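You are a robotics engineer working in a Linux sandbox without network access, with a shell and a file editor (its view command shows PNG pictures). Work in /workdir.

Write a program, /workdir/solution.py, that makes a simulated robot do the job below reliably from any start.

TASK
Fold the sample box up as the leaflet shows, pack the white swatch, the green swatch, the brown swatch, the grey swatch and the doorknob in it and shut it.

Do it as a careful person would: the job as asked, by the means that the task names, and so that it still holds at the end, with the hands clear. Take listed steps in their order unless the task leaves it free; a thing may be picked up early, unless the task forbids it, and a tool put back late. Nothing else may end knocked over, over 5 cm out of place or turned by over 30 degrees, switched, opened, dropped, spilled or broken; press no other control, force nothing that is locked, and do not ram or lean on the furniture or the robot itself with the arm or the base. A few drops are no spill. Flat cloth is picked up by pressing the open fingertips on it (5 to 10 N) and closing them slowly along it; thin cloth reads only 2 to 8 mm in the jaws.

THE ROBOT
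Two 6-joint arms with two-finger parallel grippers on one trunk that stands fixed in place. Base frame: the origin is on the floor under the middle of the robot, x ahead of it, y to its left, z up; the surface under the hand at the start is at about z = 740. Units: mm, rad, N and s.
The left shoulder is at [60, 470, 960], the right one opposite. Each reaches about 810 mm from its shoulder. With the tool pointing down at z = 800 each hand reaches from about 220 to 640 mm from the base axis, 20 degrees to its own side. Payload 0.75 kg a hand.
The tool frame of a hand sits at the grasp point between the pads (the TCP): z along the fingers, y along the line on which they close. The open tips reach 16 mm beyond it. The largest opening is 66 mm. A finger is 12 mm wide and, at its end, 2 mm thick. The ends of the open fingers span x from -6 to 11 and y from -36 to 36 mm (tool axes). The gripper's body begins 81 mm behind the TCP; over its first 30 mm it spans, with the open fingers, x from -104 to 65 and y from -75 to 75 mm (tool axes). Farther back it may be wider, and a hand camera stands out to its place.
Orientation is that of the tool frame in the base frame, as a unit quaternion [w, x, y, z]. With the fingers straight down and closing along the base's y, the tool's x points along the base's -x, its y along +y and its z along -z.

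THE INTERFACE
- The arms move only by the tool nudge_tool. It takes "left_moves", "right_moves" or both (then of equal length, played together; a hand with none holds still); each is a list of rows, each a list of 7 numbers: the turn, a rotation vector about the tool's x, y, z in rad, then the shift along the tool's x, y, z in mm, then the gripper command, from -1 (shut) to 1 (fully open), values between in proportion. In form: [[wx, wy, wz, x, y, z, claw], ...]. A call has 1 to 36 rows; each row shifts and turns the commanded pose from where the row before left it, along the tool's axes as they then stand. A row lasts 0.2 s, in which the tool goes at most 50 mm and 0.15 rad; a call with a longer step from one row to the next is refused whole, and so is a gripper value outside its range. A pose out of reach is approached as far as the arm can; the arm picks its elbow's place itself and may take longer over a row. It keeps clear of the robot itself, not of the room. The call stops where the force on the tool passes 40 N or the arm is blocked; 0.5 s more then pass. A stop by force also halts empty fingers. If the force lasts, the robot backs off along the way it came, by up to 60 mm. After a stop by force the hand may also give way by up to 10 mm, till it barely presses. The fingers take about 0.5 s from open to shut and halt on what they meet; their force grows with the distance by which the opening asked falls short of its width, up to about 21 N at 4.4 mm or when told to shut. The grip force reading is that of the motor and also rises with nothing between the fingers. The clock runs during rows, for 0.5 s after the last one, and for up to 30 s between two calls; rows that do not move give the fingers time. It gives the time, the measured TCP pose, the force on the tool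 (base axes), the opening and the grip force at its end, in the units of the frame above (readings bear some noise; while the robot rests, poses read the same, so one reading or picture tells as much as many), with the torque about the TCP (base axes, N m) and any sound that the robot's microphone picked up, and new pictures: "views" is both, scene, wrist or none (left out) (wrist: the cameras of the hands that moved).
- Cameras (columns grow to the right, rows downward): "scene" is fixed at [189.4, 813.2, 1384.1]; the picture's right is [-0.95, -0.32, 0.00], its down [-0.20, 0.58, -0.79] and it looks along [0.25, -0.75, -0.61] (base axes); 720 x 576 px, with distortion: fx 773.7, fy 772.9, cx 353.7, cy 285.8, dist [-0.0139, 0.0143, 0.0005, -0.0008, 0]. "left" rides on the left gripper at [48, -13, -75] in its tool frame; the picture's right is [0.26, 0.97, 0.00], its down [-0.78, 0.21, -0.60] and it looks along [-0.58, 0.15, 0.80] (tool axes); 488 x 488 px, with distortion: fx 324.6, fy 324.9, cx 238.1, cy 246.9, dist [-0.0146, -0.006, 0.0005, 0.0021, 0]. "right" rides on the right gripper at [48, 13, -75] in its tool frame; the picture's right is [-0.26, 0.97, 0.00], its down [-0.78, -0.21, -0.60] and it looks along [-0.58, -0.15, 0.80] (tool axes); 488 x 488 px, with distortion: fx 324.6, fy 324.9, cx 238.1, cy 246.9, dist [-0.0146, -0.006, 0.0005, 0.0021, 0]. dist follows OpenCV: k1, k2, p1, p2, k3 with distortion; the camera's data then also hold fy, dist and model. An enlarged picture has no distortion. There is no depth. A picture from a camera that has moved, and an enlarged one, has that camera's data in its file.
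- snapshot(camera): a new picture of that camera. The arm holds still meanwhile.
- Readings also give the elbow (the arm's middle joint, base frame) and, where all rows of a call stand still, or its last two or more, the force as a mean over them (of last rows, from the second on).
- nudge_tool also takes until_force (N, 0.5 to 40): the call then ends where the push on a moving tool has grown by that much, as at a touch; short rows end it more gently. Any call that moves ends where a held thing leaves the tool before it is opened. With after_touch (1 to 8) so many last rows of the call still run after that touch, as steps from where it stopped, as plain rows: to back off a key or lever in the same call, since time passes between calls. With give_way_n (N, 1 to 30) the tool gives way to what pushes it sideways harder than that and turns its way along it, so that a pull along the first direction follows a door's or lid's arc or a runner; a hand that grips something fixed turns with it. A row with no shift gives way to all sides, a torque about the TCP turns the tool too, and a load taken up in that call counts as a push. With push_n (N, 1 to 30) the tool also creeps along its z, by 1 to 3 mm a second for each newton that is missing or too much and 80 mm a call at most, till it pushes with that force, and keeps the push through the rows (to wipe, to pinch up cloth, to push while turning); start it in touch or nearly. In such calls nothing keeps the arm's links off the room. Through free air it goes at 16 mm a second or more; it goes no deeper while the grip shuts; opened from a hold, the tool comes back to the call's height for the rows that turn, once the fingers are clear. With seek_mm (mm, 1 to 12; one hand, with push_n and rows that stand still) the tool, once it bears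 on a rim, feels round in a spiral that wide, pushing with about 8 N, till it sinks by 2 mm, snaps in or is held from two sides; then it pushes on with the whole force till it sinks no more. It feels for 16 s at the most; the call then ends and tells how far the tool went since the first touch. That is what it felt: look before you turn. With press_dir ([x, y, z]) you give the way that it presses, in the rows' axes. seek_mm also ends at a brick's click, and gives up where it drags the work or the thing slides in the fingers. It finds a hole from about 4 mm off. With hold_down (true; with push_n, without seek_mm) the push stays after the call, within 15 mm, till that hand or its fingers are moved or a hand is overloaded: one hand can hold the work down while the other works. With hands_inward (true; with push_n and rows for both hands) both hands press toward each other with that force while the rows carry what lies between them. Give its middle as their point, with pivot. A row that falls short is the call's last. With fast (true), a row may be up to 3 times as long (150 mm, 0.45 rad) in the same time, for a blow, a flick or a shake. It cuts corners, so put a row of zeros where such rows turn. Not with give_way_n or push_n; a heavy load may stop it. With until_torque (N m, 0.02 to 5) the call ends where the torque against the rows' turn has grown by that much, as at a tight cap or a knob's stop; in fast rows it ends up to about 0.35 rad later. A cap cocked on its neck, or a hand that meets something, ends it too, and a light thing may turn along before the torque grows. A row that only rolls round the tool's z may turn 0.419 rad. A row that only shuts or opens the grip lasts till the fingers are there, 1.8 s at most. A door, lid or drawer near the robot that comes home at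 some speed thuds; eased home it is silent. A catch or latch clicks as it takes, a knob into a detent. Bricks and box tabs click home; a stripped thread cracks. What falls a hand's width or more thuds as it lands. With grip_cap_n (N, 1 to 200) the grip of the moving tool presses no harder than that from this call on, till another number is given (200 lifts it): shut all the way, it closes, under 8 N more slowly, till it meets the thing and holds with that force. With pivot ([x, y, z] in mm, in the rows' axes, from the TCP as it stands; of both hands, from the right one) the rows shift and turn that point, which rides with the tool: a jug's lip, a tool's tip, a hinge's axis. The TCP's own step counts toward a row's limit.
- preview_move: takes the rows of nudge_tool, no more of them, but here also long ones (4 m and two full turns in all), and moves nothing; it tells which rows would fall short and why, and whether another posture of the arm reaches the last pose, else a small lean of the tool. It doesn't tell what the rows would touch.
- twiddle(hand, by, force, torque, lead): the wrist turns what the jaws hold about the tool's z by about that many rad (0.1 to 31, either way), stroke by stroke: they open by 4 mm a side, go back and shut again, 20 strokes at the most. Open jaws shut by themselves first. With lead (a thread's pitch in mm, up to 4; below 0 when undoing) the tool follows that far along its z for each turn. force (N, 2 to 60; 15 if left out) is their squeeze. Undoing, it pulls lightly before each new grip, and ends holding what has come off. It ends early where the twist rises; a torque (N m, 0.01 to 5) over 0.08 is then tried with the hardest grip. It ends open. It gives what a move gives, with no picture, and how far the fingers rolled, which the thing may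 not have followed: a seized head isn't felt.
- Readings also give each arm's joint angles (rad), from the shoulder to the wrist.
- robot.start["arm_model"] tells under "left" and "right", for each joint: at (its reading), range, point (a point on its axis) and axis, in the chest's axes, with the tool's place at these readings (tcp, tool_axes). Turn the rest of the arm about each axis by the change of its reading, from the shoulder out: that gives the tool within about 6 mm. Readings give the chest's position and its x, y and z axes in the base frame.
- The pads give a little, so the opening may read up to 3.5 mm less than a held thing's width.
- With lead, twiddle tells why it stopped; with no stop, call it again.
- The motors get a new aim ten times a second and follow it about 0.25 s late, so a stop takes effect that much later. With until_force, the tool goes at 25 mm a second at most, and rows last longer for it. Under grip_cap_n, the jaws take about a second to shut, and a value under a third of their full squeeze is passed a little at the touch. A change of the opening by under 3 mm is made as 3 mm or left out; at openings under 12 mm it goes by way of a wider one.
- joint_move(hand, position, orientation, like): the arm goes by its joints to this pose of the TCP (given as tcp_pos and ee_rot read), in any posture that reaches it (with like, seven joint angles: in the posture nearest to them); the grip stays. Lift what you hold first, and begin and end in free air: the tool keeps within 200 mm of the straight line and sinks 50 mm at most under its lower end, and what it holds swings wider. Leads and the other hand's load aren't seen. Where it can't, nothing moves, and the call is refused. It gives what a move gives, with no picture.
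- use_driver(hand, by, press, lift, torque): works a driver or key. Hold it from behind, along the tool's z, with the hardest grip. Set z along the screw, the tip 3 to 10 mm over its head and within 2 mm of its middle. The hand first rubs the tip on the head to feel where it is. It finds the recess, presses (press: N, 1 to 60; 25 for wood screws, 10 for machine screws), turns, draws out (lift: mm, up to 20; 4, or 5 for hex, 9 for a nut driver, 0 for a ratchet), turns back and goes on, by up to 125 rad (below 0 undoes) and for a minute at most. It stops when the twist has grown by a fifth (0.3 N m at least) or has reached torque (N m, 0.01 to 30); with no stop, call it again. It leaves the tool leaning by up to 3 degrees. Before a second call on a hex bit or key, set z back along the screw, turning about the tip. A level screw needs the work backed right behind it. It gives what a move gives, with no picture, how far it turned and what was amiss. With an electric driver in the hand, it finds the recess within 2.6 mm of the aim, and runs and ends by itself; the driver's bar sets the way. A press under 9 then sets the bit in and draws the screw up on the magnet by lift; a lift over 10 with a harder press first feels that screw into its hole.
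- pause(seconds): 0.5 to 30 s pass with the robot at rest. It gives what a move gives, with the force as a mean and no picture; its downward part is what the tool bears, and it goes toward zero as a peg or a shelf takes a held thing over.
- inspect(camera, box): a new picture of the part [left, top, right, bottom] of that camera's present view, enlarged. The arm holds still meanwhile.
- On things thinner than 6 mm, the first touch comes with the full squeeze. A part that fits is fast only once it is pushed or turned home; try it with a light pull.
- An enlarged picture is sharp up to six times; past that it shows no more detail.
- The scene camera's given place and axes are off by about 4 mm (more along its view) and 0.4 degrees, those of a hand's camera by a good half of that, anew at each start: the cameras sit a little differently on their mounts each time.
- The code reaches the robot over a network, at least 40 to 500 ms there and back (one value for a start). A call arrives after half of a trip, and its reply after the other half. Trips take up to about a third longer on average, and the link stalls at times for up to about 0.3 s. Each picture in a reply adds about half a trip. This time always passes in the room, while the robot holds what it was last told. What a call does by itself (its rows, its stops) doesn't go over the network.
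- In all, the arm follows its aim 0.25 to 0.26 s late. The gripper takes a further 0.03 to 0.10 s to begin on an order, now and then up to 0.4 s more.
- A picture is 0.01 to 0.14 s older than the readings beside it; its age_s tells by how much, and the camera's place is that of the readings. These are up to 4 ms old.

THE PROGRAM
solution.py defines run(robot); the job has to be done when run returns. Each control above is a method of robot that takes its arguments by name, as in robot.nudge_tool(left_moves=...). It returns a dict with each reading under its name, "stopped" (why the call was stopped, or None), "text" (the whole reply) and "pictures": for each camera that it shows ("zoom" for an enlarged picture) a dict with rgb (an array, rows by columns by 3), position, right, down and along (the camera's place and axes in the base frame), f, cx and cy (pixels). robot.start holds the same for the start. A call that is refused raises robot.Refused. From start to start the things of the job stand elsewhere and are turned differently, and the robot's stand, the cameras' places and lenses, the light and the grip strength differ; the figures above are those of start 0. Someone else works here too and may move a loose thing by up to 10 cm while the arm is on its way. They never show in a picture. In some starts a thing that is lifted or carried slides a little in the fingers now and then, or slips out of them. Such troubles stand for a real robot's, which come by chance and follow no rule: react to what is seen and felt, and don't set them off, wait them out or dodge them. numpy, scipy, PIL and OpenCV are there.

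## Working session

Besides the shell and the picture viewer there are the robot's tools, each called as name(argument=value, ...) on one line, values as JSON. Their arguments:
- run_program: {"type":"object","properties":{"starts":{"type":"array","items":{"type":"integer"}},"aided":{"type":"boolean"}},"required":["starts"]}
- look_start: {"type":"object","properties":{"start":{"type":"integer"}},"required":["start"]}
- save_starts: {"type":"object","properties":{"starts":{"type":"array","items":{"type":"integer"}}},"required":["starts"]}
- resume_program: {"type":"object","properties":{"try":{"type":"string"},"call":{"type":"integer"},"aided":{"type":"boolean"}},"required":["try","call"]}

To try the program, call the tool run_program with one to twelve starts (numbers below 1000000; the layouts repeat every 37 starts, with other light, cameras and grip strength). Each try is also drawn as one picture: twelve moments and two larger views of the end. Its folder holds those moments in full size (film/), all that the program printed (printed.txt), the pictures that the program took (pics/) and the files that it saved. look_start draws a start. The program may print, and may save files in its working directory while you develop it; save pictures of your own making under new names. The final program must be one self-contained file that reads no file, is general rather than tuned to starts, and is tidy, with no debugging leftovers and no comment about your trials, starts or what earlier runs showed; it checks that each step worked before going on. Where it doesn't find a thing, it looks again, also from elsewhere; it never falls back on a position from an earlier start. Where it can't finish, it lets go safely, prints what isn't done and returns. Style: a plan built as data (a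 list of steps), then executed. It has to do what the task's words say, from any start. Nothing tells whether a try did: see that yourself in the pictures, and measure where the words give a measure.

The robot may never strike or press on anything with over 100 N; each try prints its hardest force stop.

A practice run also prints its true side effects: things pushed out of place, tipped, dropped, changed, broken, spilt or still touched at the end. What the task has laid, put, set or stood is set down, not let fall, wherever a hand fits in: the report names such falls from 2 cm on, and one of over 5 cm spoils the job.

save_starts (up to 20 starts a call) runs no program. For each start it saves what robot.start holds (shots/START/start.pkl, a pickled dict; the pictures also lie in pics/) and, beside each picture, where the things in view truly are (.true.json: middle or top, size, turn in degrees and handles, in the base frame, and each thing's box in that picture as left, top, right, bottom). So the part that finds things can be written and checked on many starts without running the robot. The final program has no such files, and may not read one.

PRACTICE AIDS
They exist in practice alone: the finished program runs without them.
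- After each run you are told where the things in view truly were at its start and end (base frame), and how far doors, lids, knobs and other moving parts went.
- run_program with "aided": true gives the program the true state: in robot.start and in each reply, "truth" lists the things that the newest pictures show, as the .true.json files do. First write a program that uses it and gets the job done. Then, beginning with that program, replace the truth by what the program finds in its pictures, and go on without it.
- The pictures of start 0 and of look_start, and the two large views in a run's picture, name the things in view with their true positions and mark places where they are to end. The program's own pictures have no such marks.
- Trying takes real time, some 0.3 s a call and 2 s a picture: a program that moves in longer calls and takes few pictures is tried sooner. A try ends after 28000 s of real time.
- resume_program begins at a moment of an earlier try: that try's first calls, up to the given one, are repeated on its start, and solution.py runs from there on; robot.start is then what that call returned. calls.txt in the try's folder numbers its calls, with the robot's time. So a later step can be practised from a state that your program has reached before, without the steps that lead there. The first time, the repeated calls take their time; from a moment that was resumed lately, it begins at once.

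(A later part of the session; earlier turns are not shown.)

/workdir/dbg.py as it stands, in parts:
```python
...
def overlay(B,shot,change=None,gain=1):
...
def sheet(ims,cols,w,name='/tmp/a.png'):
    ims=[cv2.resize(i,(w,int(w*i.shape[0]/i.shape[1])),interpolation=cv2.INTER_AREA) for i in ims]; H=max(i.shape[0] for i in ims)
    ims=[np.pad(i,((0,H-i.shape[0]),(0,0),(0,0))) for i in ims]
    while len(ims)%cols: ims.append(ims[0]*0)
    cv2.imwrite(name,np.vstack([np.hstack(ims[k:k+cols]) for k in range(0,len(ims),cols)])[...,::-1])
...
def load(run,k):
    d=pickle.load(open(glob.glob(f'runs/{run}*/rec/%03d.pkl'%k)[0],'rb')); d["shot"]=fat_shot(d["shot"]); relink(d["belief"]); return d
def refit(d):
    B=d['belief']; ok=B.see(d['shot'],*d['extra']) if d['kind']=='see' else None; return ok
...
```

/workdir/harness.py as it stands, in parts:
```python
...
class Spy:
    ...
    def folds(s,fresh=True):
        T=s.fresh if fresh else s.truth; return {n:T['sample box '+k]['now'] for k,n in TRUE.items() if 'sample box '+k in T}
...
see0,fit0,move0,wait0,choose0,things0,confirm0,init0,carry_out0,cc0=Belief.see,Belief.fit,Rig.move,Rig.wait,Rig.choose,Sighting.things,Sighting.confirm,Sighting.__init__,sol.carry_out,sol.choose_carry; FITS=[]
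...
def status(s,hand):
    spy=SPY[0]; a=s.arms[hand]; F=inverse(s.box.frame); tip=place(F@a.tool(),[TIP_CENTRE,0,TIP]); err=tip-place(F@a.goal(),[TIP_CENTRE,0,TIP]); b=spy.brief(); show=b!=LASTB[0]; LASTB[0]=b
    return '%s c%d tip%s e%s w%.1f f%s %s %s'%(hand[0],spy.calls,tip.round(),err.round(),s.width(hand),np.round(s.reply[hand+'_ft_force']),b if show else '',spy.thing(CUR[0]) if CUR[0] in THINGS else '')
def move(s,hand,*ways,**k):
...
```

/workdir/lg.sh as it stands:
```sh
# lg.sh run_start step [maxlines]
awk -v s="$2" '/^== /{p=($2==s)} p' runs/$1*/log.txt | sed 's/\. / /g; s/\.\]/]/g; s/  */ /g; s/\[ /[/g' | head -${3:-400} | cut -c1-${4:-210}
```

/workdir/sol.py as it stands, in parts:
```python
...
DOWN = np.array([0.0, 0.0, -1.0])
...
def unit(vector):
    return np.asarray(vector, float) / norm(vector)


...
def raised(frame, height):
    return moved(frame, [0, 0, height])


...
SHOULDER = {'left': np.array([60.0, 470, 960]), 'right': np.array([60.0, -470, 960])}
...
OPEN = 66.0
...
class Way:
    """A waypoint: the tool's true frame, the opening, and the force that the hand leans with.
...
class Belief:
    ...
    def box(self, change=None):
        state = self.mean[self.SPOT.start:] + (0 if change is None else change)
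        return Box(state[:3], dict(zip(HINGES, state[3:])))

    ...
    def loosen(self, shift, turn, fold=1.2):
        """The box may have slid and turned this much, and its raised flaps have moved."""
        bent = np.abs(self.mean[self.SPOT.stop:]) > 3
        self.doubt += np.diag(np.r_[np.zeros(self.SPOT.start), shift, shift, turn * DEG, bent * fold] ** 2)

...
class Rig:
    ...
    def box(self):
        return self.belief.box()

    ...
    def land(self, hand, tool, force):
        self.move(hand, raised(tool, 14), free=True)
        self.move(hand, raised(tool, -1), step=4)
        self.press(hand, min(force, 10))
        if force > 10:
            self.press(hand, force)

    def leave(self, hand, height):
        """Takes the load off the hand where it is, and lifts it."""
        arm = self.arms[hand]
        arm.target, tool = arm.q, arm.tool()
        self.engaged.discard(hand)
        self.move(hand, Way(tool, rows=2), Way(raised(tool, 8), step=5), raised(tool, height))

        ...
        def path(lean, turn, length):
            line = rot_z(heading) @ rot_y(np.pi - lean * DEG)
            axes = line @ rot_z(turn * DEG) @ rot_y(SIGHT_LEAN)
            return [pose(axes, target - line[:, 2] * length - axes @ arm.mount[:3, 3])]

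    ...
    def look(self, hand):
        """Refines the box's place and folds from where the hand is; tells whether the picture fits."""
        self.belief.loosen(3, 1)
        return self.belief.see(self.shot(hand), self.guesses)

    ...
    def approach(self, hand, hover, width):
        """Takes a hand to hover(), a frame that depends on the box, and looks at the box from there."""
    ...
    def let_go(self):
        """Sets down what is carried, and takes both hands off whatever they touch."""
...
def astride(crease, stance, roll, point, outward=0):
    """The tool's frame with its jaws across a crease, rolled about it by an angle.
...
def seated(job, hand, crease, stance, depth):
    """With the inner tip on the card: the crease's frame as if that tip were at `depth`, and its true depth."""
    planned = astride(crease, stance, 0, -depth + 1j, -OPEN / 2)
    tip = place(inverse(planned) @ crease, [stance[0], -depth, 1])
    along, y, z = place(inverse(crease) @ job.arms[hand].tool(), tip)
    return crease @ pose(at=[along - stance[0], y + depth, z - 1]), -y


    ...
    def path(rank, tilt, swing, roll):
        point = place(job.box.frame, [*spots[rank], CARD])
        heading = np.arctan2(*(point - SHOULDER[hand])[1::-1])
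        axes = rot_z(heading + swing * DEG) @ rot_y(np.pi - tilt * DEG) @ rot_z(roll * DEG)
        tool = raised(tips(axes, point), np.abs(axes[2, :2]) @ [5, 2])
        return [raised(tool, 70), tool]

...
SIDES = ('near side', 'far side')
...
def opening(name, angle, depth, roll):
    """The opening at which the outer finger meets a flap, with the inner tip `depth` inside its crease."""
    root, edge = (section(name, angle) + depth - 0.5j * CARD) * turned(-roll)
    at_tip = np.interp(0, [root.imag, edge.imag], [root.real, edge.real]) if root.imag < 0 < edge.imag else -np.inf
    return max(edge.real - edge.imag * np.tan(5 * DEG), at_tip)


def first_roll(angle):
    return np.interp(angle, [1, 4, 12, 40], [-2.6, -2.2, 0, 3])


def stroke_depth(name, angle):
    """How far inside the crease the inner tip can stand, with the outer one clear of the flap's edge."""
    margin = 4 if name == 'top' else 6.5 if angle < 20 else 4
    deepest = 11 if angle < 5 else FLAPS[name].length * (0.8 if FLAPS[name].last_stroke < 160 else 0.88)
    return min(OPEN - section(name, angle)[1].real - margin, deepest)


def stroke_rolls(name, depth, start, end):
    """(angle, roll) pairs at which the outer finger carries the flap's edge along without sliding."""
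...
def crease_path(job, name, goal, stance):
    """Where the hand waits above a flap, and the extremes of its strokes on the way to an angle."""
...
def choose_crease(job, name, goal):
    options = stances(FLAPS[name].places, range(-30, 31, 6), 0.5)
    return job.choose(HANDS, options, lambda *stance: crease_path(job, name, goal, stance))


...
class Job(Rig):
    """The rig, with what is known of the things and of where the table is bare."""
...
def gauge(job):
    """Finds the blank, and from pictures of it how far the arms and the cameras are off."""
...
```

```bash
cd /workdir && cat dbg.py | head -50; bash lg.sh 074_start121 13 200 170 | grep -v "press:" | head -40
```

```text
from sol import *
import json,pickle,glob
np.set_printoptions(precision=1,suppress=True,linewidth=200)
def overlay(B,shot,change=None,gain=1):
    change=np.zeros(9+len(HINGES)) if change is None else change
    cam,box=B.camera(shot)@from_twist(change),B.box(change[6:])
    mask,pts,nrm,own,tol=outline_of(box,shot,cam)
    im=np.clip(shot.rgb*gain,0,255).astype('u1').copy()
    c=np.nan_to_num(np.clip(B.cardness(shot),-1.5,1.5)); im2=np.dstack([128+c*80,128-c*80,128+0*c]).astype('u1').copy()
    for p in shot.pixels(pts):
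        if np.isfinite(p).all() and abs(p).max()<5000:
            for I in (im,im2): cv2.circle(I,tuple(np.round(p).astype(int)),1,(255,255,255) if I is im2 else (255,0,255),-1)
    return im,im2
def sheet(ims,cols,w,name='/tmp/a.png'):
    ims=[cv2.resize(i,(w,int(w*i.shape[0]/i.shape[1])),interpolation=cv2.INTER_AREA) for i in ims]; H=max(i.shape[0] for i in ims)
    ims=[np.pad(i,((0,H-i.shape[0]),(0,0),(0,0))) for i in ims]
    while len(ims)%cols: ims.append(ims[0]*0)
    cv2.imwrite(name,np.vstack([np.hstack(ims[k:k+cols]) for k in range(0,len(ims),cols)])[...,::-1])
def start(s):
    st=pickle.load(open(f'shots/{s}/start.pkl','rb')); tr={}
    for f in glob.glob(f'shots/{s}/pics/*.true.json'):
        j=json.load(open(f)); j=j if isinstance(j,list) else j.get('things',j)
        for t in j: tr[t['name']]=t
    return st,tr
from harness import fat_shot
from harness import relink
def load(run,k):
    d=pickle.load(open(glob.glob(f'runs/{run}*/rec/%03d.pkl'%k)[0],'rb')); d["shot"]=fat_shot(d["shot"]); relink(d["belief"]); return d
def refit(d):
    B=d['belief']; ok=B.see(d['shot'],*d['extra']) if d['kind']=='see' else None; return ok
def show(run,ks,cols=6,w=330,both=True):
    out=[]
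    for k in ks:
        d=load(run,k); ok=refit(d); a,b=overlay(d['belief'],d['shot']); cv2.putText(a,f'{k} {ok}',(5,25),0,.9,(255,255,0),2); out+=[a,b] if both else [a]
    sheet(out,cols,w)
== 13 prise up the inner wall t600 c298 box(392,-7,2,t0) nS=79 fS=78 nFE=77 fFE=77 nBE=91 fBE=91
 choice choose_crease:1438<crease_flap:1443 l (-15, 0, 1) c1
 travel:1086<park:1090 r c299 tip[-122 -363 224] e[0 -0 -1] w22.8 f[6 4 1] box(392,-7,2,t0) nS=79 fS=78 nFE=77 fFE=77 nBE=91 
 travel:1086<approach:1179 l c300 tip[-15 172 50] e[-0 1 0] w66.0 f[-4 6 1] 
 see#69 l ok n41 w0 [8.9 -4.3 -0.7] 
 stroke:1394<crease_flap:1452 l c302 tip[-17 171 13] e[-2 0 -0] w66.0 f[0 -0 3] 
 land:1000<stroke:1395 l c303 tip[-16 170 16] e[-1 -1 1] w66.0 f[0 -1 -6] 
 land:1001<stroke:1395 l c304 tip[-17 170 3] e[-2 -0 3] w66.0 f[-5 3 10] 
 stroke:1406<crease_flap:1452 l c307 tip[-17 169 3] e[-0 0 -0] w61.2 f[0 1 11] box(392,-6,2,t0) nS=79 fS=78 nFE=77 fFE=77 nBE=91 
 stroke:1410<crease_flap:1452 l c308 tip[-17 163 20] e[-0 -0 -0] w58.4 f[-7 14 25] box(392,-6,2,t0) nS=79 fS=78 nFE=77 fFE=77 nBE=91 fBE=91 T=26 I=15 
 wait 3 c309 w58.4 22.8 
 stroke:1417<crease_flap:1452 l c310 tip[-18 171 6] e[-1 1 -0] w65.6 f[5 -5 2] box(392,-6,2,t0) nS=79 fS=78 nFE=77 fFE=77 nBE=91 T=9 
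 leave:1011<stroke:1418 l c311 tip[-18 170 30] e[0 -1 1] w65.6 f[1 -2 -5] 
 see#70 l ok n44 w0 [8.6 -5 -0.7] 
 choice prise_top:1485<carry_out:2216 l (-25, 0, 1) c0
 choice hold_down:1263<prise_top:1487 r (1, 40, 20, 150) c19
 travel:1086<park:1090 l c313 tip[-107 389 225] e[-1 -0 0] w65.6 f[6 -3 1] box(392,-6,2,t0) nFE=77 nBE=91 T=9 
 travel:1086<approach:1179 r c314 tip[13 123 79] e[-2 1 2] w0.0 f[-9 -12 3] box(392,-6,2,t0) nS=79 fS=78 nFE=77 fFE=77 nBE=91 fBE=91 T=9 
 see#71 r NO n38 w11 [8.6 -5 -0.7] 
 see#72 r NO n38 w11 [8.6 -5 -0.7] 
 choice view:1135<check:1170 r (20, 0, 280) c1
 travel:1086<view:1136 r c317 tip[-18 -45 207] e[1 1 1] w65.6 f[2 4 -3] box(392,-6,2,t0) nS=79 fS=78 nFE=77 fFE=77 nBE=91 T=9 
 see#73 r ok n79 w0 [7.5 -5.2 -1.1] 
 travel:1086<approach:1185 r c319 tip[14 119 74] e[-1 -3 -3] w0.0 f[2 1 3] box(392,-6,2,t0) nS=79 fS=78 nFE=77 fFE=77 nBE=91 fBE=91 T=9 
 land:1000<hold_down:1265 r c320 tip[16 123 21] e[1 1 0] w0.0 f[-8 -9 4] 
 land:1001<hold_down:1265 r c321 tip[16 123 10] e[1 1 4] w0.0 f[-5 -7 6] box(393,-5,1,t0) nS=79 fS=78 nFE=77 fFE=77 nBE=91 fBE=91 T=9 
 travel:1086<approach:1179 l c325 tip[-26 199 71] e[-1 1 -0] w49.6 f[-1 0 3] box(392,-6,2,t0) nS=79 fS=78 nFE=77 fFE=77 nBE=91 fBE=91 T=9 
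 see#74 l ok n32 w5 [7.7 -5.6 -1.1] 
 land:1000<prise_top:1490 l c327 tip[-26 199 34] e[-1 1 -0] w49.6 f[-5 2 4] 
 land:1001<prise_top:1490 l c328 tip[-25 199 22] e[-0 0 2] w49.2 f[-5 5 10] 
 ! stop: stopped in row 6 (left hand): the force on the tool passed its limit at 45 N (the readings are from after the 
 prise_top:1492<carry_out:2216 l c331 tip[-23 197 22] e[0 0 0] w49.2 f[1 -2 0] box(392,-6,1,t0) nS=79 fS=78 nFE=77 fFE=77 nBE=91 fBE=91 T=9 
!!! Trying to prise up the inner wall: the left hand met something hard move:987<prise_top:1492<carry_out:2216 c331
 let_go:1200<carry_out:2221 l c332 tip[-23 193 28] e[0 -4 6] w64.8 f[3 -4 2] 
 let_go:1201<carry_out:2221 l c333 tip[-24 246 58] e[-1 3 -2] w66.0 f[5 -4 -7] 
 let_go:1203<carry_out:2221 l c334 tip[-23 246 119] e[0 3 -2] w66.0 f[0 0 -6] 
 let_go:1200<carry_out:2221 r c335 tip[17 125 11] e[2 1 2] w0.0 f[7 10 -6] box(392,-5,2,t0) nS=79 fS=78 nFE=77 fFE=77 nBE=91 fBE=91 T=9 
 let_go:1201<carry_out:2221 r c336 tip[6 85 53] e[-1 -1 -2] w0.0 f[8 12 -5] 
 let_go:1203<carry_out:2221 r c337 tip[6 85 113] e[-1 -1 -2] w0.0 f[1 0 -6] 
 travel:1086<park:1090 l c339 tip[-106 392 222] e[1 3 -2] w66.0 f[1 -2 -4] 
```

```bash
cd /workdir && for s in 112 114 116 117 118 119 122 123; do echo "-- $s"; bash lg.sh 074_start$s 13 400 400 | grep "prise_top:149[02]\|stop\|!!!" | grep -v "press:\|land:1000" | sed -E 's/box\([^)]*\)//; s/ [nf](S|FE|BE)=[0-9]+//g; s/<carry_out:[0-9]+//' | cut -c1-130 | head -7; done
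```

```text
-- 112
 land:1001<prise_top:1490 l c347 tip[-25 199 22] e[-0 0 2] w49.6 f[-7 4 10] 
 prise_top:1492 l c349 tip[-24 134 48] e[1 3 -0] w50.7 f[-2 10 0]  T=72 I=14 
-- 114
 land:1001<prise_top:1490 l c316 tip[-23 198 22] e[2 -0 2] w49.8 f[-5 2 5] 
 prise_top:1492 l c318 tip[-25 134 47] e[0 2 -1] w50.5 f[-4 9 -1]  T=73 I=14 
-- 116
 land:1001<prise_top:1490 l c273 tip[-23 199 22] e[2 1 3] w50.0 f[-6 4 9] 
 prise_top:1492 l c275 tip[-22 132 49] e[3 1 1] w51.5 f[-4 10 1]  T=72 I=11 
-- 117
 land:1001<prise_top:1490 l c306 tip[-25 199 21] e[0 0 1] w49.6 f[-5 2 8] 
 prise_top:1492 l c308 tip[-25 132 50] e[-0 0 1] w50.7 f[-5 10 0]  T=72 I=15 
-- 118
 land:1001<prise_top:1490 l c279 tip[-24 200 22] e[1 1 2] w49.8 f[-8 4 11] 
 prise_top:1492 l c281 tip[-23 134 48] e[2 3 -1] w50.8 f[-3 11 1]  T=70 I=11 
-- 119
 land:1001<prise_top:1490 l c276 tip[-25 200 21] e[-0 1 2] w49.2 f[-7 5 10] 
 prise_top:1492 l c278 tip[-24 133 48] e[1 1 0] w50.4 f[-4 8 1]  T=73 I=11 
-- 122
 land:1001<prise_top:1490 l c279 tip[-24 199 21] e[1 0 2] w49.7 f[-7 5 9] 
 ! stop: stopped in row 11 (left hand): the force on the tool passed its limit at 40 N (the readings are from after the
 prise_top:1492 l c282 tip[-19 167 22] e[1 1 -0] w50.0 f[-2 -1 0]  T=11 I=4 
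!!! Trying to prise up the inner wall: the left hand met something hard move:987<prise_top:1492 c282
 land:1001<prise_top:1490 l c310 tip[-23 199 22] e[2 0 2] w49.7 f[-9 8 13] 
 prise_top:1492 l c312 tip[-23 134 45] e[2 3 -3] w50.8 f[-4 11 -1]  T=67 I=13 
-- 123
!!! Trying to prise up the inner wall: the left arm cannot follow its path schedule:393<move:966<travel:1086<view:1136<check:1170<
!!! Trying to prise up the inner wall: the left arm cannot follow its path schedule:393<move:966<travel:1086<view:1136<check:1170<
!!! Trying to prise up the inner wall: the left arm cannot follow its path schedule:393<move:966<travel:1086<view:1136<check:1170<
 land:1001<prise_top:1490 l c386 tip[-25 199 21] e[0 -0 2] w49.9 f[-5 4 9] 
 ! stop: stopped in row 6 (left hand): the force on the tool passed its limit at 44 N (the readings are from after the 
 prise_top:1492 l c389 tip[-22 197 21] e[-0 0 -0] w49.9 f[5 -1 -1]  T=9 
!!! Trying to prise up the inner wall: the left hand met something hard move:987<prise_top:1492 c389
```

```bash
cd /workdir && python3 -c "
from dbg import *
out=[]
for run,k in (('074_start120',74),('074_start121',71),('074_start121',74)):
    d=load(run,k); ok=refit(d); out+=overlay(d['belief'],d['shot'])
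sheet(out,4,400)"
```

```text
(no output)
```

View /tmp/a.png

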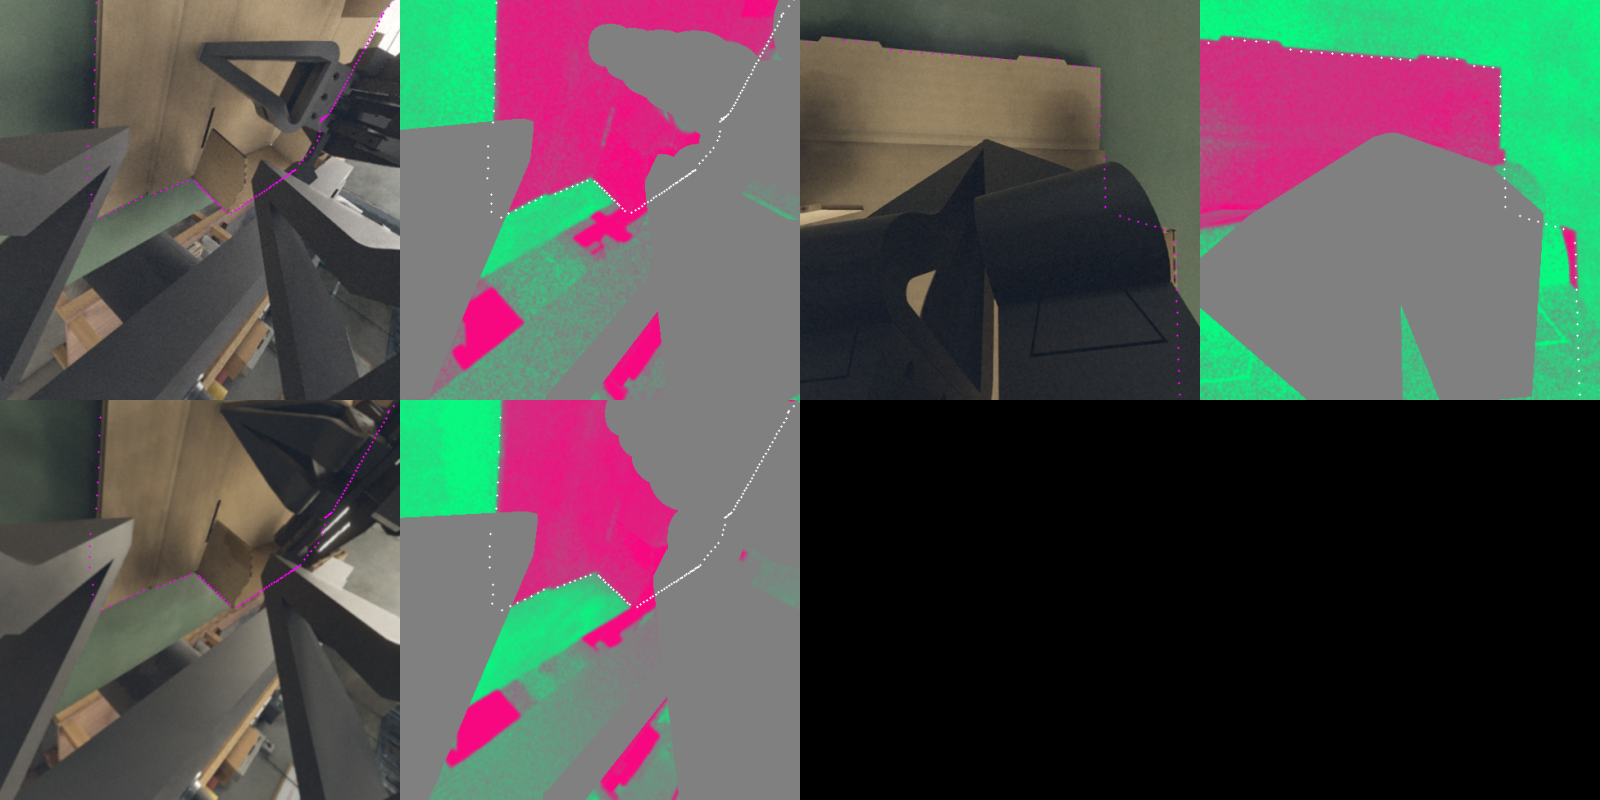

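```bash
cd /workdir && bash lg.sh 074_start113 8 400 400 | grep -v "press:\|land:1000" | sed -E 's/<(carry_out|crease_flap):[0-9]+//' | cut -c1-150 | tail -42; python3 strokes.py 074 2>&1 | head -5
```

```text
 pinch:1246<slide:1293 l c140 tip[-112 -20 26] e[-0 0 1] w1.9 f[4 -6 1] 
 slide:1295<bring_box:1308 l c141 tip[-135 -48 27] e[-0 0 1] w1.9 f[-3 10 2] box(391,70,10,t0) nS=78 
 slide:1297<bring_box:1308 l c142 tip[-112 -21 84] e[-0 -1 -1] w32.6 f[1 0 -6] 
 see#44 l ok n80 w0 [1.8 0.6 -0 ] 
 choice choose_crease:1438 l (-60, 0, -1) c3
 travel:1086<approach:1179 l c144 tip[133 65 51] e[2 5 1] w66.0 f[-12 8 1] box(391,70,10,t0) 
 see#45 l ok n65 w0 [4.4 0.6 -0.1] 
 stroke:1394 l c146 tip[131 61 13] e[0 1 -0] w66.0 f[-11 7 2] 
 land:1001<stroke:1395 l c148 tip[129 59 3] e[-2 -1 3] w65.3 f[-7 5 10] 
 stroke:1406 l c151 tip[130 59 3] e[3 0 -0] w56.8 f[1 -1 13] box(392,71,10,t0) 
 stroke:1410 l c152 tip[125 61 13] e[-0 2 -1] w54.7 f[11 -3 20] box(389,71,10,t0) fS=22 
 wait 3 c153 w54.7 66.0 
 stroke:1417 l c154 tip[129 60 6] e[0 1 -1] w65.8 f[-9 7 12] box(388,70,10,t0) fS=7 
 leave:1011<stroke:1418 l c155 tip[131 59 28] e[1 -1 1] w65.7 f[2 -2 -5] 
 see#46 l ok n33 w0 [3.6 -0.1 0.4] 
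 stroke:1394 l c157 tip[132 58 22] e[1 -2 -0] w65.7 f[-12 8 2] 
 land:1001<stroke:1395 l c159 tip[130 61 3] e[-1 1 3] w65.7 f[-5 4 6] 
 stroke:1406 l c162 tip[127 61 4] e[-0 0 0] w59.6 f[10 -6 11] 
 stroke:1410 l c163 tip[117 63 22] e[-1 1 -0] w52.5 f[8 -1 22] box(386,70,11,t0) fS=54 
 wait 3 c164 w52.6 66.0 
 stroke:1417 l c165 tip[130 62 6] e[1 1 0] w65.2 f[-5 5 10] box(386,70,11,t0) fS=27 
 leave:1011<stroke:1418 l c166 tip[131 62 48] e[1 0 5] w65.6 f[4 -4 -5] 
 see#47 l ok n32 w0 [2.7 -0.7 -0.1] fS 30/27~5
 stroke:1394 l c168 tip[122 61 45] e[-0 1 3] w65.6 f[12 -9 -3] 
 land:1001<stroke:1395 l c170 tip[122 61 5] e[-1 1 2] w65.7 f[-10 8 8] 
 stroke:1406 l c173 tip[120 62 5] e[1 0 0] w60.0 f[8 -6 10] box(384,70,11,t0) fS=28 
 stroke:1410 l c174 tip[110 63 20] e[14 1 8] w42.0 f[13 -2 22] box(376,67,12,t0) fS=72 
 wait 1 c175 w42.0 66.0 
 ! stop: stopped in row 2 (left hand): the held thing left the tool; the commanded pose is now the measured one
 stroke:1417 l c178 tip[133 57 6] e[-2 -4 0] w66.0 f[-8 4 9] box(379,65,12,t0) fS=34 
 leave:1011<stroke:1418 l c179 tip[134 55 71] e[1 -2 5] w66.0 f[2 -2 -4] 
 stroke:1421 l c180 tip[98 56 80] e[-0 -1 4] w66.0 f[12 -8 -2] 
 see#48 l ok n42 w1 [12.3 4 -0.6] fS 59/34~5
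 stroke:1394 l c182 tip[105 60 65] e[1 0 4] w66.0 f[-10 7 2] 
 land:1001<stroke:1395 l c184 tip[106 61 6] e[1 1 3] w66.0 f[-10 9 9] box(378,64,12,t0) fS=32 
 stroke:1406 l c187 tip[104 61 5] e[1 0 -0] w60.3 f[7 -5 12] box(378,63,12,t0) fS=41 
 stroke:1410 l c188 tip[96 63 23] e[15 2 11] w41.2 f[1 4 27] box(366,58,14,t0) fS=65 
 wait 5 c189 w41.1 66.0 
 stroke:1417 l c190 tip[118 57 6] e[-3 -4 -0] w65.8 f[-9 5 10] box(369,57,12,t0) fS=39 
 leave:1011<stroke:1418 l c191 tip[119 56 72] e[1 -0 3] w65.7 f[1 -1 -5] 
 stroke:1421 l c192 tip[84 57 82] e[1 0 2] w65.7 f[11 -9 -3] 
 see#49 l ok n38 w0 [23.3 7.8 0.1] fS 77/39~2
074_start112 
   nS/fS l(-60,0,-1): [w59>57 e0,1 23>8] [w58>51 e2,1 54>28] [w58>39 e14,2 78>46] [w57>24 e-2,0 124 !!the left hand met some
   nS/fS l(-60,0,-1): [w58>27 e5,2 130>77]
   nS l(72,0,-1): [w59>58 e0,-0 24>8] [w58>53 e-0,-1 56>29] [w61>17 e-0,-2 122>67] [w60>27 e-3,-1 133>78]
   T/I l(-15,0,1): [w58>24 e0,-2 109+12>59+4]
```

```bash
cd /workdir && bash lg.sh 074_start115 6 400 400 | grep -v "press:\|land:1000" | sed -E 's/<(carry_out|crease_flap):[0-9]+//' | cut -c1-150 | head -36
```

```text
== 6 raise the first side wall t119 c60 box(484,71,-23,t0) 
 choice choose_crease:1438<first_side:1461 r (-72, -30, -1) c24
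 choice choose_crease:1438 r (-72, -24, -1) c22
 travel:1086<approach:1179 r c61 tip[-133 -67 54] e[-1 0 2] w66.0 f[-6 -10 2] 
 see#30 r ok n66 w0 [4.3 3.5 0 ] 
 stroke:1394 r c63 tip[-130 -68 16] e[1 -0 1] w66.0 f[-1 2 2] 
 land:1001<stroke:1395 r c65 tip[-128 -66 4] e[3 2 2] w65.8 f[-4 -10 5] box(485,72,-24,t0) 
 stroke:1406 r c68 tip[-127 -66 4] e[-1 0 -0] w60.7 f[-4 -6 18] box(484,72,-24,t0) 
 stroke:1410 r c69 tip[-121 -66 14] e[3 0 -1] w53.9 f[-5 -4 21] 
 wait 3 c70 w65.8 53.9 
 stroke:1417 r c71 tip[-129 -66 7] e[-4 -0 -0] w65.8 f[4 10 2] box(485,72,-24,t0) 
 leave:1011<stroke:1418 r c72 tip[-129 -64 31] e[-1 2 3] w66.0 f[7 11 -5] 
 see#31 r ok n68 w0 [3.6 2 0.7] 
 stroke:1394 r c74 tip[-132 -68 16] e[-1 -1 1] w66.0 f[1 1 2] 
 land:1001<stroke:1395 r c76 tip[-131 -66 4] e[0 2 2] w66.0 f[-5 -10 5] 
 stroke:1406 r c79 tip[-128 -66 4] e[-1 -0 -0] w58.7 f[-0 1 14] box(484,72,-24,t0) 
 stroke:1410 r c80 tip[-122 -66 14] e[3 -0 -1] w50.8 f[-7 -7 22] 
 wait 3 c81 w65.8 50.6 box(484,73,-24,t0) 
 stroke:1417 r c82 tip[-131 -66 8] e[-4 0 0] w65.6 f[4 7 2] box(485,73,-24,t0) 
 leave:1011<stroke:1418 r c83 tip[-133 -66 29] e[-2 -1 1] w65.8 f[1 -0 -4] box(485,73,-23,t0) 
 see#32 r ok n68 w0 [3.3 0.5 -0.3] 
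 stroke:1394 r c85 tip[-133 -66 14] e[-2 1 -1] w65.8 f[-0 2 4] 
 land:1001<stroke:1395 r c87 tip[-131 -65 5] e[-0 2 3] w65.8 f[-5 -9 6] box(486,74,-24,t0) 
 stroke:1406 r c90 tip[-129 -66 5] e[-2 -0 -0] w57.2 f[0 -0 12] box(485,74,-24,t0) 
 stroke:1410 r c91 tip[-123 -66 14] e[2 -0 -1] w49.9 f[-5 -5 20] 
 wait 3 c92 w65.8 49.9 
 stroke:1417 r c93 tip[-132 -65 8] e[-4 0 -0] w65.8 f[4 7 3] box(486,74,-24,t0) 
 leave:1011<stroke:1418 r c94 tip[-133 -65 29] e[-1 1 0] w66.0 f[4 6 -6] 
 see#33 r ok n69 w0 [3.5 1.7 0.5] 
 stroke:1394 r c96 tip[-133 -66 16] e[-2 1 1] w66.0 f[1 1 3] 
 land:1001<stroke:1395 r c98 tip[-130 -65 4] e[1 3 2] w66.0 f[-4 -11 6] box(486,75,-24,t0) 
 stroke:1406 r c101 tip[-129 -65 4] e[-1 0 -0] w59.4 f[-4 -5 14] box(485,76,-24,t0) 
 stroke:1410 r c102 tip[-123 -65 15] e[1 -0 -0] w53.5 f[-7 -7 22] 
 wait 3 c103 w65.8 53.5 
 stroke:1417 r c104 tip[-130 -64 8] e[-3 1 -0] w65.8 f[3 6 3] box(486,76,-24,t0) 
 leave:1011<stroke:1418 r c105 tip[-131 -63 28] e[-1 1 -0] w66.0 f[4 6 -6] 
```

```bash
cd /workdir && cat strokes.py; python3 strokes.py 068 074 | grep -v "W \|LF\|T/I" | cut -c1-170
```

```text
import re,sys,glob
KEY={'first side':('nS','fS'),'near side':('nS',),'far side':('fS',),'top':('T','I'),'far wing':('fW',),'near wing':('nW',),'tuck':('LF',)}
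for d in sorted(sum([glob.glob('runs/'+a+'*') for a in sys.argv[1:]],[])):
    st={}; keys=None; out=[]; L=open(d+'/log.txt').read().split('\n'); box=None; n=0
    def val(): return '+'.join('%d'%st.get(k,0) for k in keys if st.get(k,0) or len(keys)==1) or '0'
    for i,l in enumerate(L):
        m=re.search(r'box\(([^)]*)\)(.*)',l)
        if m:
            new={k:int(v) for k,v in re.findall(r'(\w+)=(-?\d+)',m.group(2))}; st=new if l.startswith('==') else {**{k:v for k,v in st.items() if not keys or k not in keys},**new}
        if l.startswith('== '):
            keys=next((v for k,v in KEY.items() if k in l and 'lock' not in l),None); n=0
        if not keys: continue
        if 'choice choose_crease' in l and 'crease_flap' in l: out.append('\n   %s %s:'%(keys[0] if len(keys)==1 else '/'.join(keys),re.search(r'crease_flap:\d+ (.*) c',l).group(1).replace(' ','')))
        if re.match(r'\s+wait',l) and 'stroke' in L[i-1]:
            w1=re.search(r' w([\d.]+)',L[i-2] if 'stroke' in L[i-2] else L[i-1]).group(1); w2=re.search(r' w([\d.]+)',L[i-1]).group(1); e=re.search(r'e\[\s*(-?\d+)\.\s*(-?\d+)',L[i-1]); n+=1
            if n<7: out.append(' [w%.0f>%.0f e%s,%s %s'%(float(w1),float(w2),e.group(1),e.group(2),val()))
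        if re.match(r'\s+leave:\d+<stroke',l) and n<7: out.append('>%s]'%val())
        if l.startswith('!!!'): out.append(' !!'+l.split(': ')[1][:22])
    print(d[5:],''.join(out))
068_start100 
   nS/fS r(-72,-18,1): [w58>57 e-0,-0 24>8] [w58>53 e1,-0 59>31] [w61>18 e2,1 125>68] !!the right arm cannot f
   nS/fS r(-72,-24,1): [w59>28 e-1,-1 137>80]
   fS l(-60,0,-1): [w58>56 e-0,0 25>9] [w60>54 e-3,1 59>31] [w59>42 e12,-0 84>47] [w57>26 e-1,-1 122>65] [w61>28 e4,1 127>74]
068_start101 
   nS/fS r(60,0,1): [w60>50 e-4,0 0>0] [w60>51 e-3,0 0>0] [w58>58 e0,-0 24>8] [w61>55 e0,0 57>29] [w17>17 e4,1 119>67] [w60>26 e2,2 134>79]
   nS l(72,0,-1): [w57>56 e-0,0 24>8] [w58>53 e1,0 57>29] [w15>15 e-3,-0 118>65] [w60>24 e-4,-1 132>76]
068_start102 
   nS/fS l(72,0,-1): [w59>57 e1,-1 24>8] [w57>53 e2,-1 57>30] [w59>16 e1,-2 121>67] [w58>26 e-5,-1 128>75]
   fS l(-60,0,-1): [w55>46 e-7,3 0>0] [w63>52 e-7,4 0>0] [w57>16 e-3,0 0>0] [w62>25 e3,0 0>0] [w61>27 e4,-1 0>0] [w57>28 e1,1 0>0] !!the far side does not 
   fS l(-40,0,-1): !!the far side does not 
   fS l(-60,0,-1):
068_start103 
   nS/fS l(-60,0,-1): [w57>56 e-1,1 24>8] [w59>53 e-3,1 58>30] [w59>42 e13,-0 83>49] [w61>22 e8,4 122>70] [w57>26 e3,0 132>77]
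   nS l(72,0,-1): [w55>54 e-2,-0 24>8] [w57>53 e1,-1 57>29] [w17>17 e1,-2 123>68] [w58>26 e-1,-1 133>78]
068_start104 
   nS/fS l(72,12,1): [w59>57 e0,0 24>8] [w59>53 e-0,0 57>29] [w59>17 e0,-1 123>66] [w61>27 e-4,1 133>78]
   fS l(-60,0,-1): [w59>52 e-4,1 3>3] [w62>56 e-1,1 53>26] [w59>42 e16,-0 78>35] !!the left hand did not 
   fS l(-60,0,-1): [w57>22 e-1,0 123>67] [w57>26 e5,1 128>74]
068_start105 
   nS/fS l(-60,0,-1): [w53>52 e-1,2 21>6] [w61>53 e-0,1 54>28] [w60>19 e2,-1 119>65] [w61>27 e6,3 127>73]
   nS l(72,0,-1): [w60>52 e3,-0 0>0] [w58>50 e3,-0 4>4] [w57>56 e1,-1 24>8] [w57>52 e-0,-1 56>29] [w59>16 e-0,-2 123>68] [w58>26 e-1,-2 135>79]
068_start106 
   nS/fS r(60,12,1): [w58>48 e-3,-1 0>0] [w58>57 e0,-1 23>8] [w58>51 e-0,-1 57>30] [w16>16 e3,1 120>66] [w62>28 e1,-0 133>77]
   nS l(72,0,-1): [w59>58 e1,0 25>9] [w58>53 e1,-0 58>30] [w60>16 e-1,-1 123>68] [w58>25 e-1,-0 135>79]
068_start107 
068_start108 
068_start109 
   nS/fS l(-40,0,-1): [w58>57 e-0,0 24>8] [w58>52 e-1,0 57>29] [w17>17 e6,0 113>63] [w60>26 e5,-0 128>74]
   nS l(72,0,-1): [w54>50 e-3,0 0>0] [w60>49 e0,0 0>0] [w54>54 e-2,-0 22>7] [w56>52 e1,-0 56>28] [w60>16 e1,-1 123>68] [w58>26 e-3,-1 132>76]
068_start110 
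   nS/fS r(-72,-6,1): [w61>56 e-1,0 24>8] [w57>52 e1,1 56>29] [w59>16 e1,2 124>68] !!the right arm cannot f
   nS/fS l(72,12,-1): [w60>27 e-2,-1 134>79]
   fS l(-60,0,-1): [w58>56 e-0,2 23>8] [w60>52 e-0,1 56>29] [w18>18 e4,1 114>64] [w56>27 e5,2 125>73]
068_start111 
   nS/fS l(72,0,-1): [w58>56 e0,-0 24>8] [w58>53 e1,0 58>30] [w59>17 e1,-0 123>67] !!the left arm cannot fo
   nS/fS r(-72,-6,-1): [w60>26 e-3,-0 134>78]
   fS l(-60,0,-1): [w60>58 e-1,0 24>8] [w59>53 e-1,-0 58>30] [w16>16 e-1,-1 124>69] [w59>28 e4,-0 131>75]
074_start112 
   nS/fS l(-60,0,-1): [w59>57 e0,1 23>8] [w58>51 e2,1 54>28] [w58>39 e14,2 78>46] [w57>24 e-2,0 124 !!the left hand met some
   nS/fS l(-60,0,-1): [w58>27 e5,2 130>77]
   nS l(72,0,-1): [w59>58 e0,-0 24>8] [w58>53 e-0,-1 56>29] [w61>17 e-0,-2 122>67] [w60>27 e-3,-1 133>78]
074_start113 
   nS/fS l(60,0,1): [w58>57 e0,0 24>8] [w61>55 e1,0 58>30] [w61>17 e2,-0 126>70]
   nS l(72,0,-1): [w60>26 e-3,0 135>78]
   fS l(-60,0,-1): [w57>55 e-0,2 22>7] [w60>52 e-1,1 54>27] [w60>42 e14,1 72>34] [w60>41 e15,2 65>39]
074_start114 
   nS/fS r(-72,0,1): [w59>50 e3,1 4>4] [w57>56 e-0,0 28>11] [w57>52 e1,1 59>31] [w58>16 e2,1 123>68]
   nS l(72,0,-1): [w59>27 e-2,-1 134>78]
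   fS l(-60,0,-1): [w58>49 e-4,1 4>4] [w58>56 e-0,1 29>11] [w58>52 e1,1 60>31] [w59>16 e-0,0 124>69] [w58>29 e8,0 127>75]
074_start115 
   nS/fS r(-72,-24,-1): [w61>54 e3,0 0>0] [w59>51 e3,-0 0>0] [w57>50 e2,-0 0>0] [w59>54 e1,-0 0>0] [w59>53 e2,0 0>0] [w60>52 e3,0 0>0] !!the near side does not
   nS/fS r(-72,-30,-1): !!the near side does not !!neither side wall can  !!neither side wall can  !!neither side wall can  !!raise the first side w
074_start116 
   nS/fS l(-20,0,-1): [w59>57 e-1,2 24>8] [w60>53 e-1,2 58>30] [w60>17 e-0,1 123>68] [w59>27 e2,1 133>78]
   nS l(72,0,-1): [w58>56 e0,-1 24>9] [w58>53 e1,-1 58>30] [w59>16 e2,-2 124>68] [w59>25 e-3,-2 133>77]
074_start117 
   nS/fS l(72,0,-1): [w57>56 e-1,1 24>8] [w57>52 e-0,1 57>30] [w59>17 e0,0 122>66]
   nS l(72,0,-1): [w61>27 e-3,1 134>78]
   fS l(-60,0,-1): [w61>51 e-6,0 2>2] [w56>55 e-2,1 26>9] [w62>54 e-2,1 59>31] [w60>17 e-0,-1 123>67] [w61>28 e3,-0 131>76]
074_start118 
   nS/fS l(-40,0,-1): [w58>56 e-3,2 23>8] [w58>51 e-1,2 54>27] [w18>18 e2,0 120>67] [w60>28 e5,0 130>77]
   nS l(72,0,-1): [w58>49 e3,-0 5>5] [w58>57 e0,0 26>9] [w58>53 e1,-0 58>30] [w62>18 e2,-1 125>68] [w60>26 e-5,-1 132>75]
074_start119 
   nS/fS l(-20,0,-1): [w60>58 e-2,1 24>8] [w60>52 e-1,1 55>28] [w17>17 e1,-0 119>66] [w58>26 e3,0 130>75]
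   nS l(72,0,-1): [w57>56 e-1,0 24>8] [w58>53 e1,-0 58>30] [w60>17 e1,-1 123>67] [w59>26 e-2,-1 134>77]
074_start120 
   nS/fS l(72,0,-1): [w57>56 e-2,-1 24>8] [w59>54 e1,-0 58>30] [w59>17 e0,-1 122>68]
   nS l(72,0,-1): [w57>24 e-2,-0 134>77]
   fS l(-60,0,-1): [w59>58 e-3,1 24>9] [w61>55 e-1,1 59>31] [w16>16 e-1,-0 122>70] [w58>27 e3,0 133>78]
074_start121 
   nS/fS r(60,18,1): [w62>49 e-3,-2 0>0] [w62>48 e-2,-0 0>0] [w58>57 e2,-1 23>8] [w59>54 e-0,-1 58>30] !!the right hand did not
   nS/fS r(60,12,1): [w59>22 e-3,1 125>68] [w60>26 e1,1 135>78]
   nS l(72,0,-1): [w59>58 e-1,0 24>8] [w58>54 e1,1 57>29] [w16>16 e1,-0 124>69] [w52>23 e-2,-0 135>79]
074_start122 
   nS/fS l(0,0,-1): [w58>56 e-0,-0 24>8] [w58>52 e-1,-0 58>30] [w59>16 e1,-1 121>66] [w60>27 e3,-0 131>76]
   nS l(72,0,-1): [w57>56 e-1,-0 24>8] [w59>53 e0,0 57>30] [w60>17 e1,-0 124>68] [w59>26 e-3,-0 134>78]
074_start123 
   nS/fS r(-72,-18,1): [w58>56 e-4,-1 24>8] [w59>53 e1,-2 59>31] [w61>18 e3,1 125>70]
   nS l(72,0,-1): [w57>25 e-4,2 134>79]
   fS l(-60,0,-1): [w60>59 e-2,-0 25>9] [w59>53 e-2,-0 58>30] [w60>42 e11,-0 107>49] [w62>19 e8,1 127>74]
```

```bash
cd /workdir && grep "first side" /tmp/dv.txt | sed -E 's/raise the first side wall//; s/cpu[0-9.]+//' | cut -c1-110
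```

```text
0  67s  {} l(72, 0, -1) c10; r(60, 18, 1) c14; l(72, 0, -1) c8
1  98s  {} r(-72, -12, 1) c37; l(-60, 0, -1) c5; l(-60, 0, -1) c5
2  71s  {'room': 20} l(20, 0, -1) c5; l(-60, 0, -1) c6; l(20, 0, -1) c4
3  71s  {'room': 18} r(-60, 0, 1) c11; r(60, 18, 1) c16; r(-60, 0, 1) c10
4  68s  {} r(-72, -24, -1) c21; r(-72, -24, -1) c21
5  99s  {} l(-20, 0, -1) c0; l(-20, 0, -1) c0
6  70s  {} l(72, 6, -1) c13; l(72, 0, -1) c10
7  95s  {} l(-40, 0, -1) c1; l(-40, 0, -1) c1
8  94s  {} l(0, 0, -1) c0; l(0, 0, -1) c0
9  67s  {} l(72, 0, -1) c5; l(-60, -6, -1) c16; l(72, 0, -1) c4
10  68s  {} l(60, 6, -1) c13; r(60, 18, 1) c14; l(60, 0, -1) c8
11  94s  {} l(-60, 0, 1) c32; l(0, 0, -1) c0; l(0, 0, -1) c0
12  71s  {} r(-72, -24, 1) c21; r(-72, -24, 1) c20
13  70s  {} l(72, 0, -1) c5; l(-60, -12, -1) c19; l(72, 0, -1) c4
14  94s  {} l(72, 12, -1) c16; r(60, 12, 1) c11; r(60, 12, 1) c11
15  94s  {} l(0, 0, 1) c7; l(-40, 0, -1) c1; l(-40, 0, -1) c1
16  71s  {} r(-72, 0, 1) c4; r(60, 12, 1) c11; r(-72, 0, 1) c3
17  74s  {} r(-72, -18, 1) c18; r(-72, -12, 1) c16
18  94s  {} l(-20, 0, 1) c5; l(0, 0, -1) c0; l(0, 0, -1) c0
19  94s  {} l(60, 0, -1) c26; l(-60, -6, -1) c10; l(-60, -6, -1) c10
20  68s  {} r(-72, -18, -1) c17; r(60, 30, 1) c32; r(-72, -12, -1) c16
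21  69s  {} l(72, 0, -1) c10; r(60, 30, 1) c25; l(60, 0, -1) c8
22  70s  {} l(72, 0, -1) c6; l(72, 0, -1) c5
23  69s  {} l(72, 18, -1) c18; l(72, 12, -1) c16
24  70s  {'room': 17} l(72, 0, -1) c5; l(-60, 0, -1) c6; l(60, 0, -1) c4
25  70s  {} l(72, 0, -1) c5; l(-60, -12, -1) c33; l(72, 0, -1) c4
26  69s  {} r(-72, -24, 1) c22; r(-72, -18, 1) c19
27  93s  {} r(0, -12, -1) c11; r(60, 0, 1) c5; r(60, 0, 1) c5
28  69s  {} l(72, 0, -1) c8; r(60, 24, 1) c19; l(72, 0, -1) c7
29  94s  {} l(20, 0, 1) c2; l(-60, 0, -1) c2; l(-60, 0, -1) c2
30  74s  {} l(72, 12, 1) c14; l(-60, -24, -1) c18; l(72, 12, 1) c13
31  94s  {} l(60, 0, -1) c22; l(-60, 0, -1) c7; l(-60, 0, -1) c7
32  93s  {} l(72, 6, -1) c12; r(60, 12, 1) c10; r(60, 12, 1) c10
33  94s  {} r(-72, -24, 1) c22; l(-60, 0, -1) c7; l(-60, 0, -1) c7
34  69s  {} l(72, 18, -1) c19; l(72, 18, -1) c17
35  97s  {} l(-20, 0, 1) c9; l(-40, 0, -1) c1; l(-40, 0, -1) c1
36  70s  {} r(-72, -6, 1) c13; r(-72, 0, 1) c10
```

```bash
cd /workdir; cat > t23.py <<'E'
import harness as H
from harness import *
def trial(job,hand,name,stance,grip,droll,press,inward,squeeze,slow,end=13.5):
    spy=H.SPY[0]; start=0; crease=job.box.crease(name); depth=stroke_depth(name,0); r0=first_roll(0)+droll
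    def at(roll,width): return astride(crease,stance,roll,-depth+1j,-width/2)
    move0(job,hand,raised(at(r0,OPEN),14)); job.land(hand,at(r0,OPEN),22)
    crease,true_depth=seated(job,hand,crease,stance,depth)
    away=max(unit((crease[:3,3]-SHOULDER[hand])*[1,1,0])@crease[:3,1],0); ways=[]
    for angle,roll in stroke_rolls(name,true_depth,0,end):
        width=opening(name,angle,true_depth,roll)
        ways.append(Way(at(roll+droll,width),width-squeeze,DOWN*(press+5*away)-crease[:3,1]*(inward+5*away),rows=slow))
    move0(job,hand,replace(ways[0],force=DOWN*20,rows=2),step=3,hold=3,grip=grip); w0=job.width(hand)
    move0(job,hand,*ways[1:],step=7,hold=2,grip=grip); a=spy.folds(False)[name]; w1=job.width(hand)
    OUT.append('g%d r%+.1f p%d i%d s%d sl%d d%.1f: w0%+.1f w1%+.1f a%.0f'%(grip,droll,press,inward,squeeze,slow,true_depth,w0-ways[0].width-squeeze,w1-ways[-1].width-squeeze,a)); open('out.txt','w').write('\n'.join(OUT)+'\n')
    move0(job,hand,Way(at(roll,OPEN),OPEN,DOWN*10),Way(at(3,OPEN),OPEN,DOWN*10),step=8); job.leave(hand,20)
    job.belief.loosen(2,1); job.look(hand)
OUT=[]
def run(robot):
    spy=H.SPY[0]=Spy(robot); job=Job(spy); gauge(job)
    c={}
    for n in SIDES:
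        with suppress(Trouble): c[n]=choose_crease(job,n,74).cost
    name=min(c,key=c.get); goal=58 if name=='near side' else 74
    _,hand,stance,balls=choose_crease(job,name,goal); OUT.append('%s %s %s'%(name,hand,stance))
    job.approach(hand,lambda:crease_path(job,name,goal,stance)[0],OPEN)
    P=[(7,0,24,3,8,1),(7,-1.5,24,3,8,1),(7,1.5,24,3,8,1),(10,0,24,3,8,1),(10,-1.5,24,3,8,1),(10,1.5,24,3,8,1),(7,0,24,3,8,4),(10,0,24,6,14,4),(5,0,24,3,8,1),(7,0,24,6,14,1),(13,0,26,8,14,4),(7,-3,24,3,8,1),(10,-3,24,6,14,4),(7,0,24,3,8,1)]
    for p in P:
        try: trial(job,hand,name,stance,*p)
        except Trouble as e:
            OUT.append('%s %s'%(p,e)); job.let_go(); job.approach(hand,lambda:crease_path(job,name,goal,stance)[0],OPEN)
E
cat > solution.py <<'E'
import sys; sys.path.insert(0,'/workdir')
from t23 import run
E
```

```text
(no output)
```

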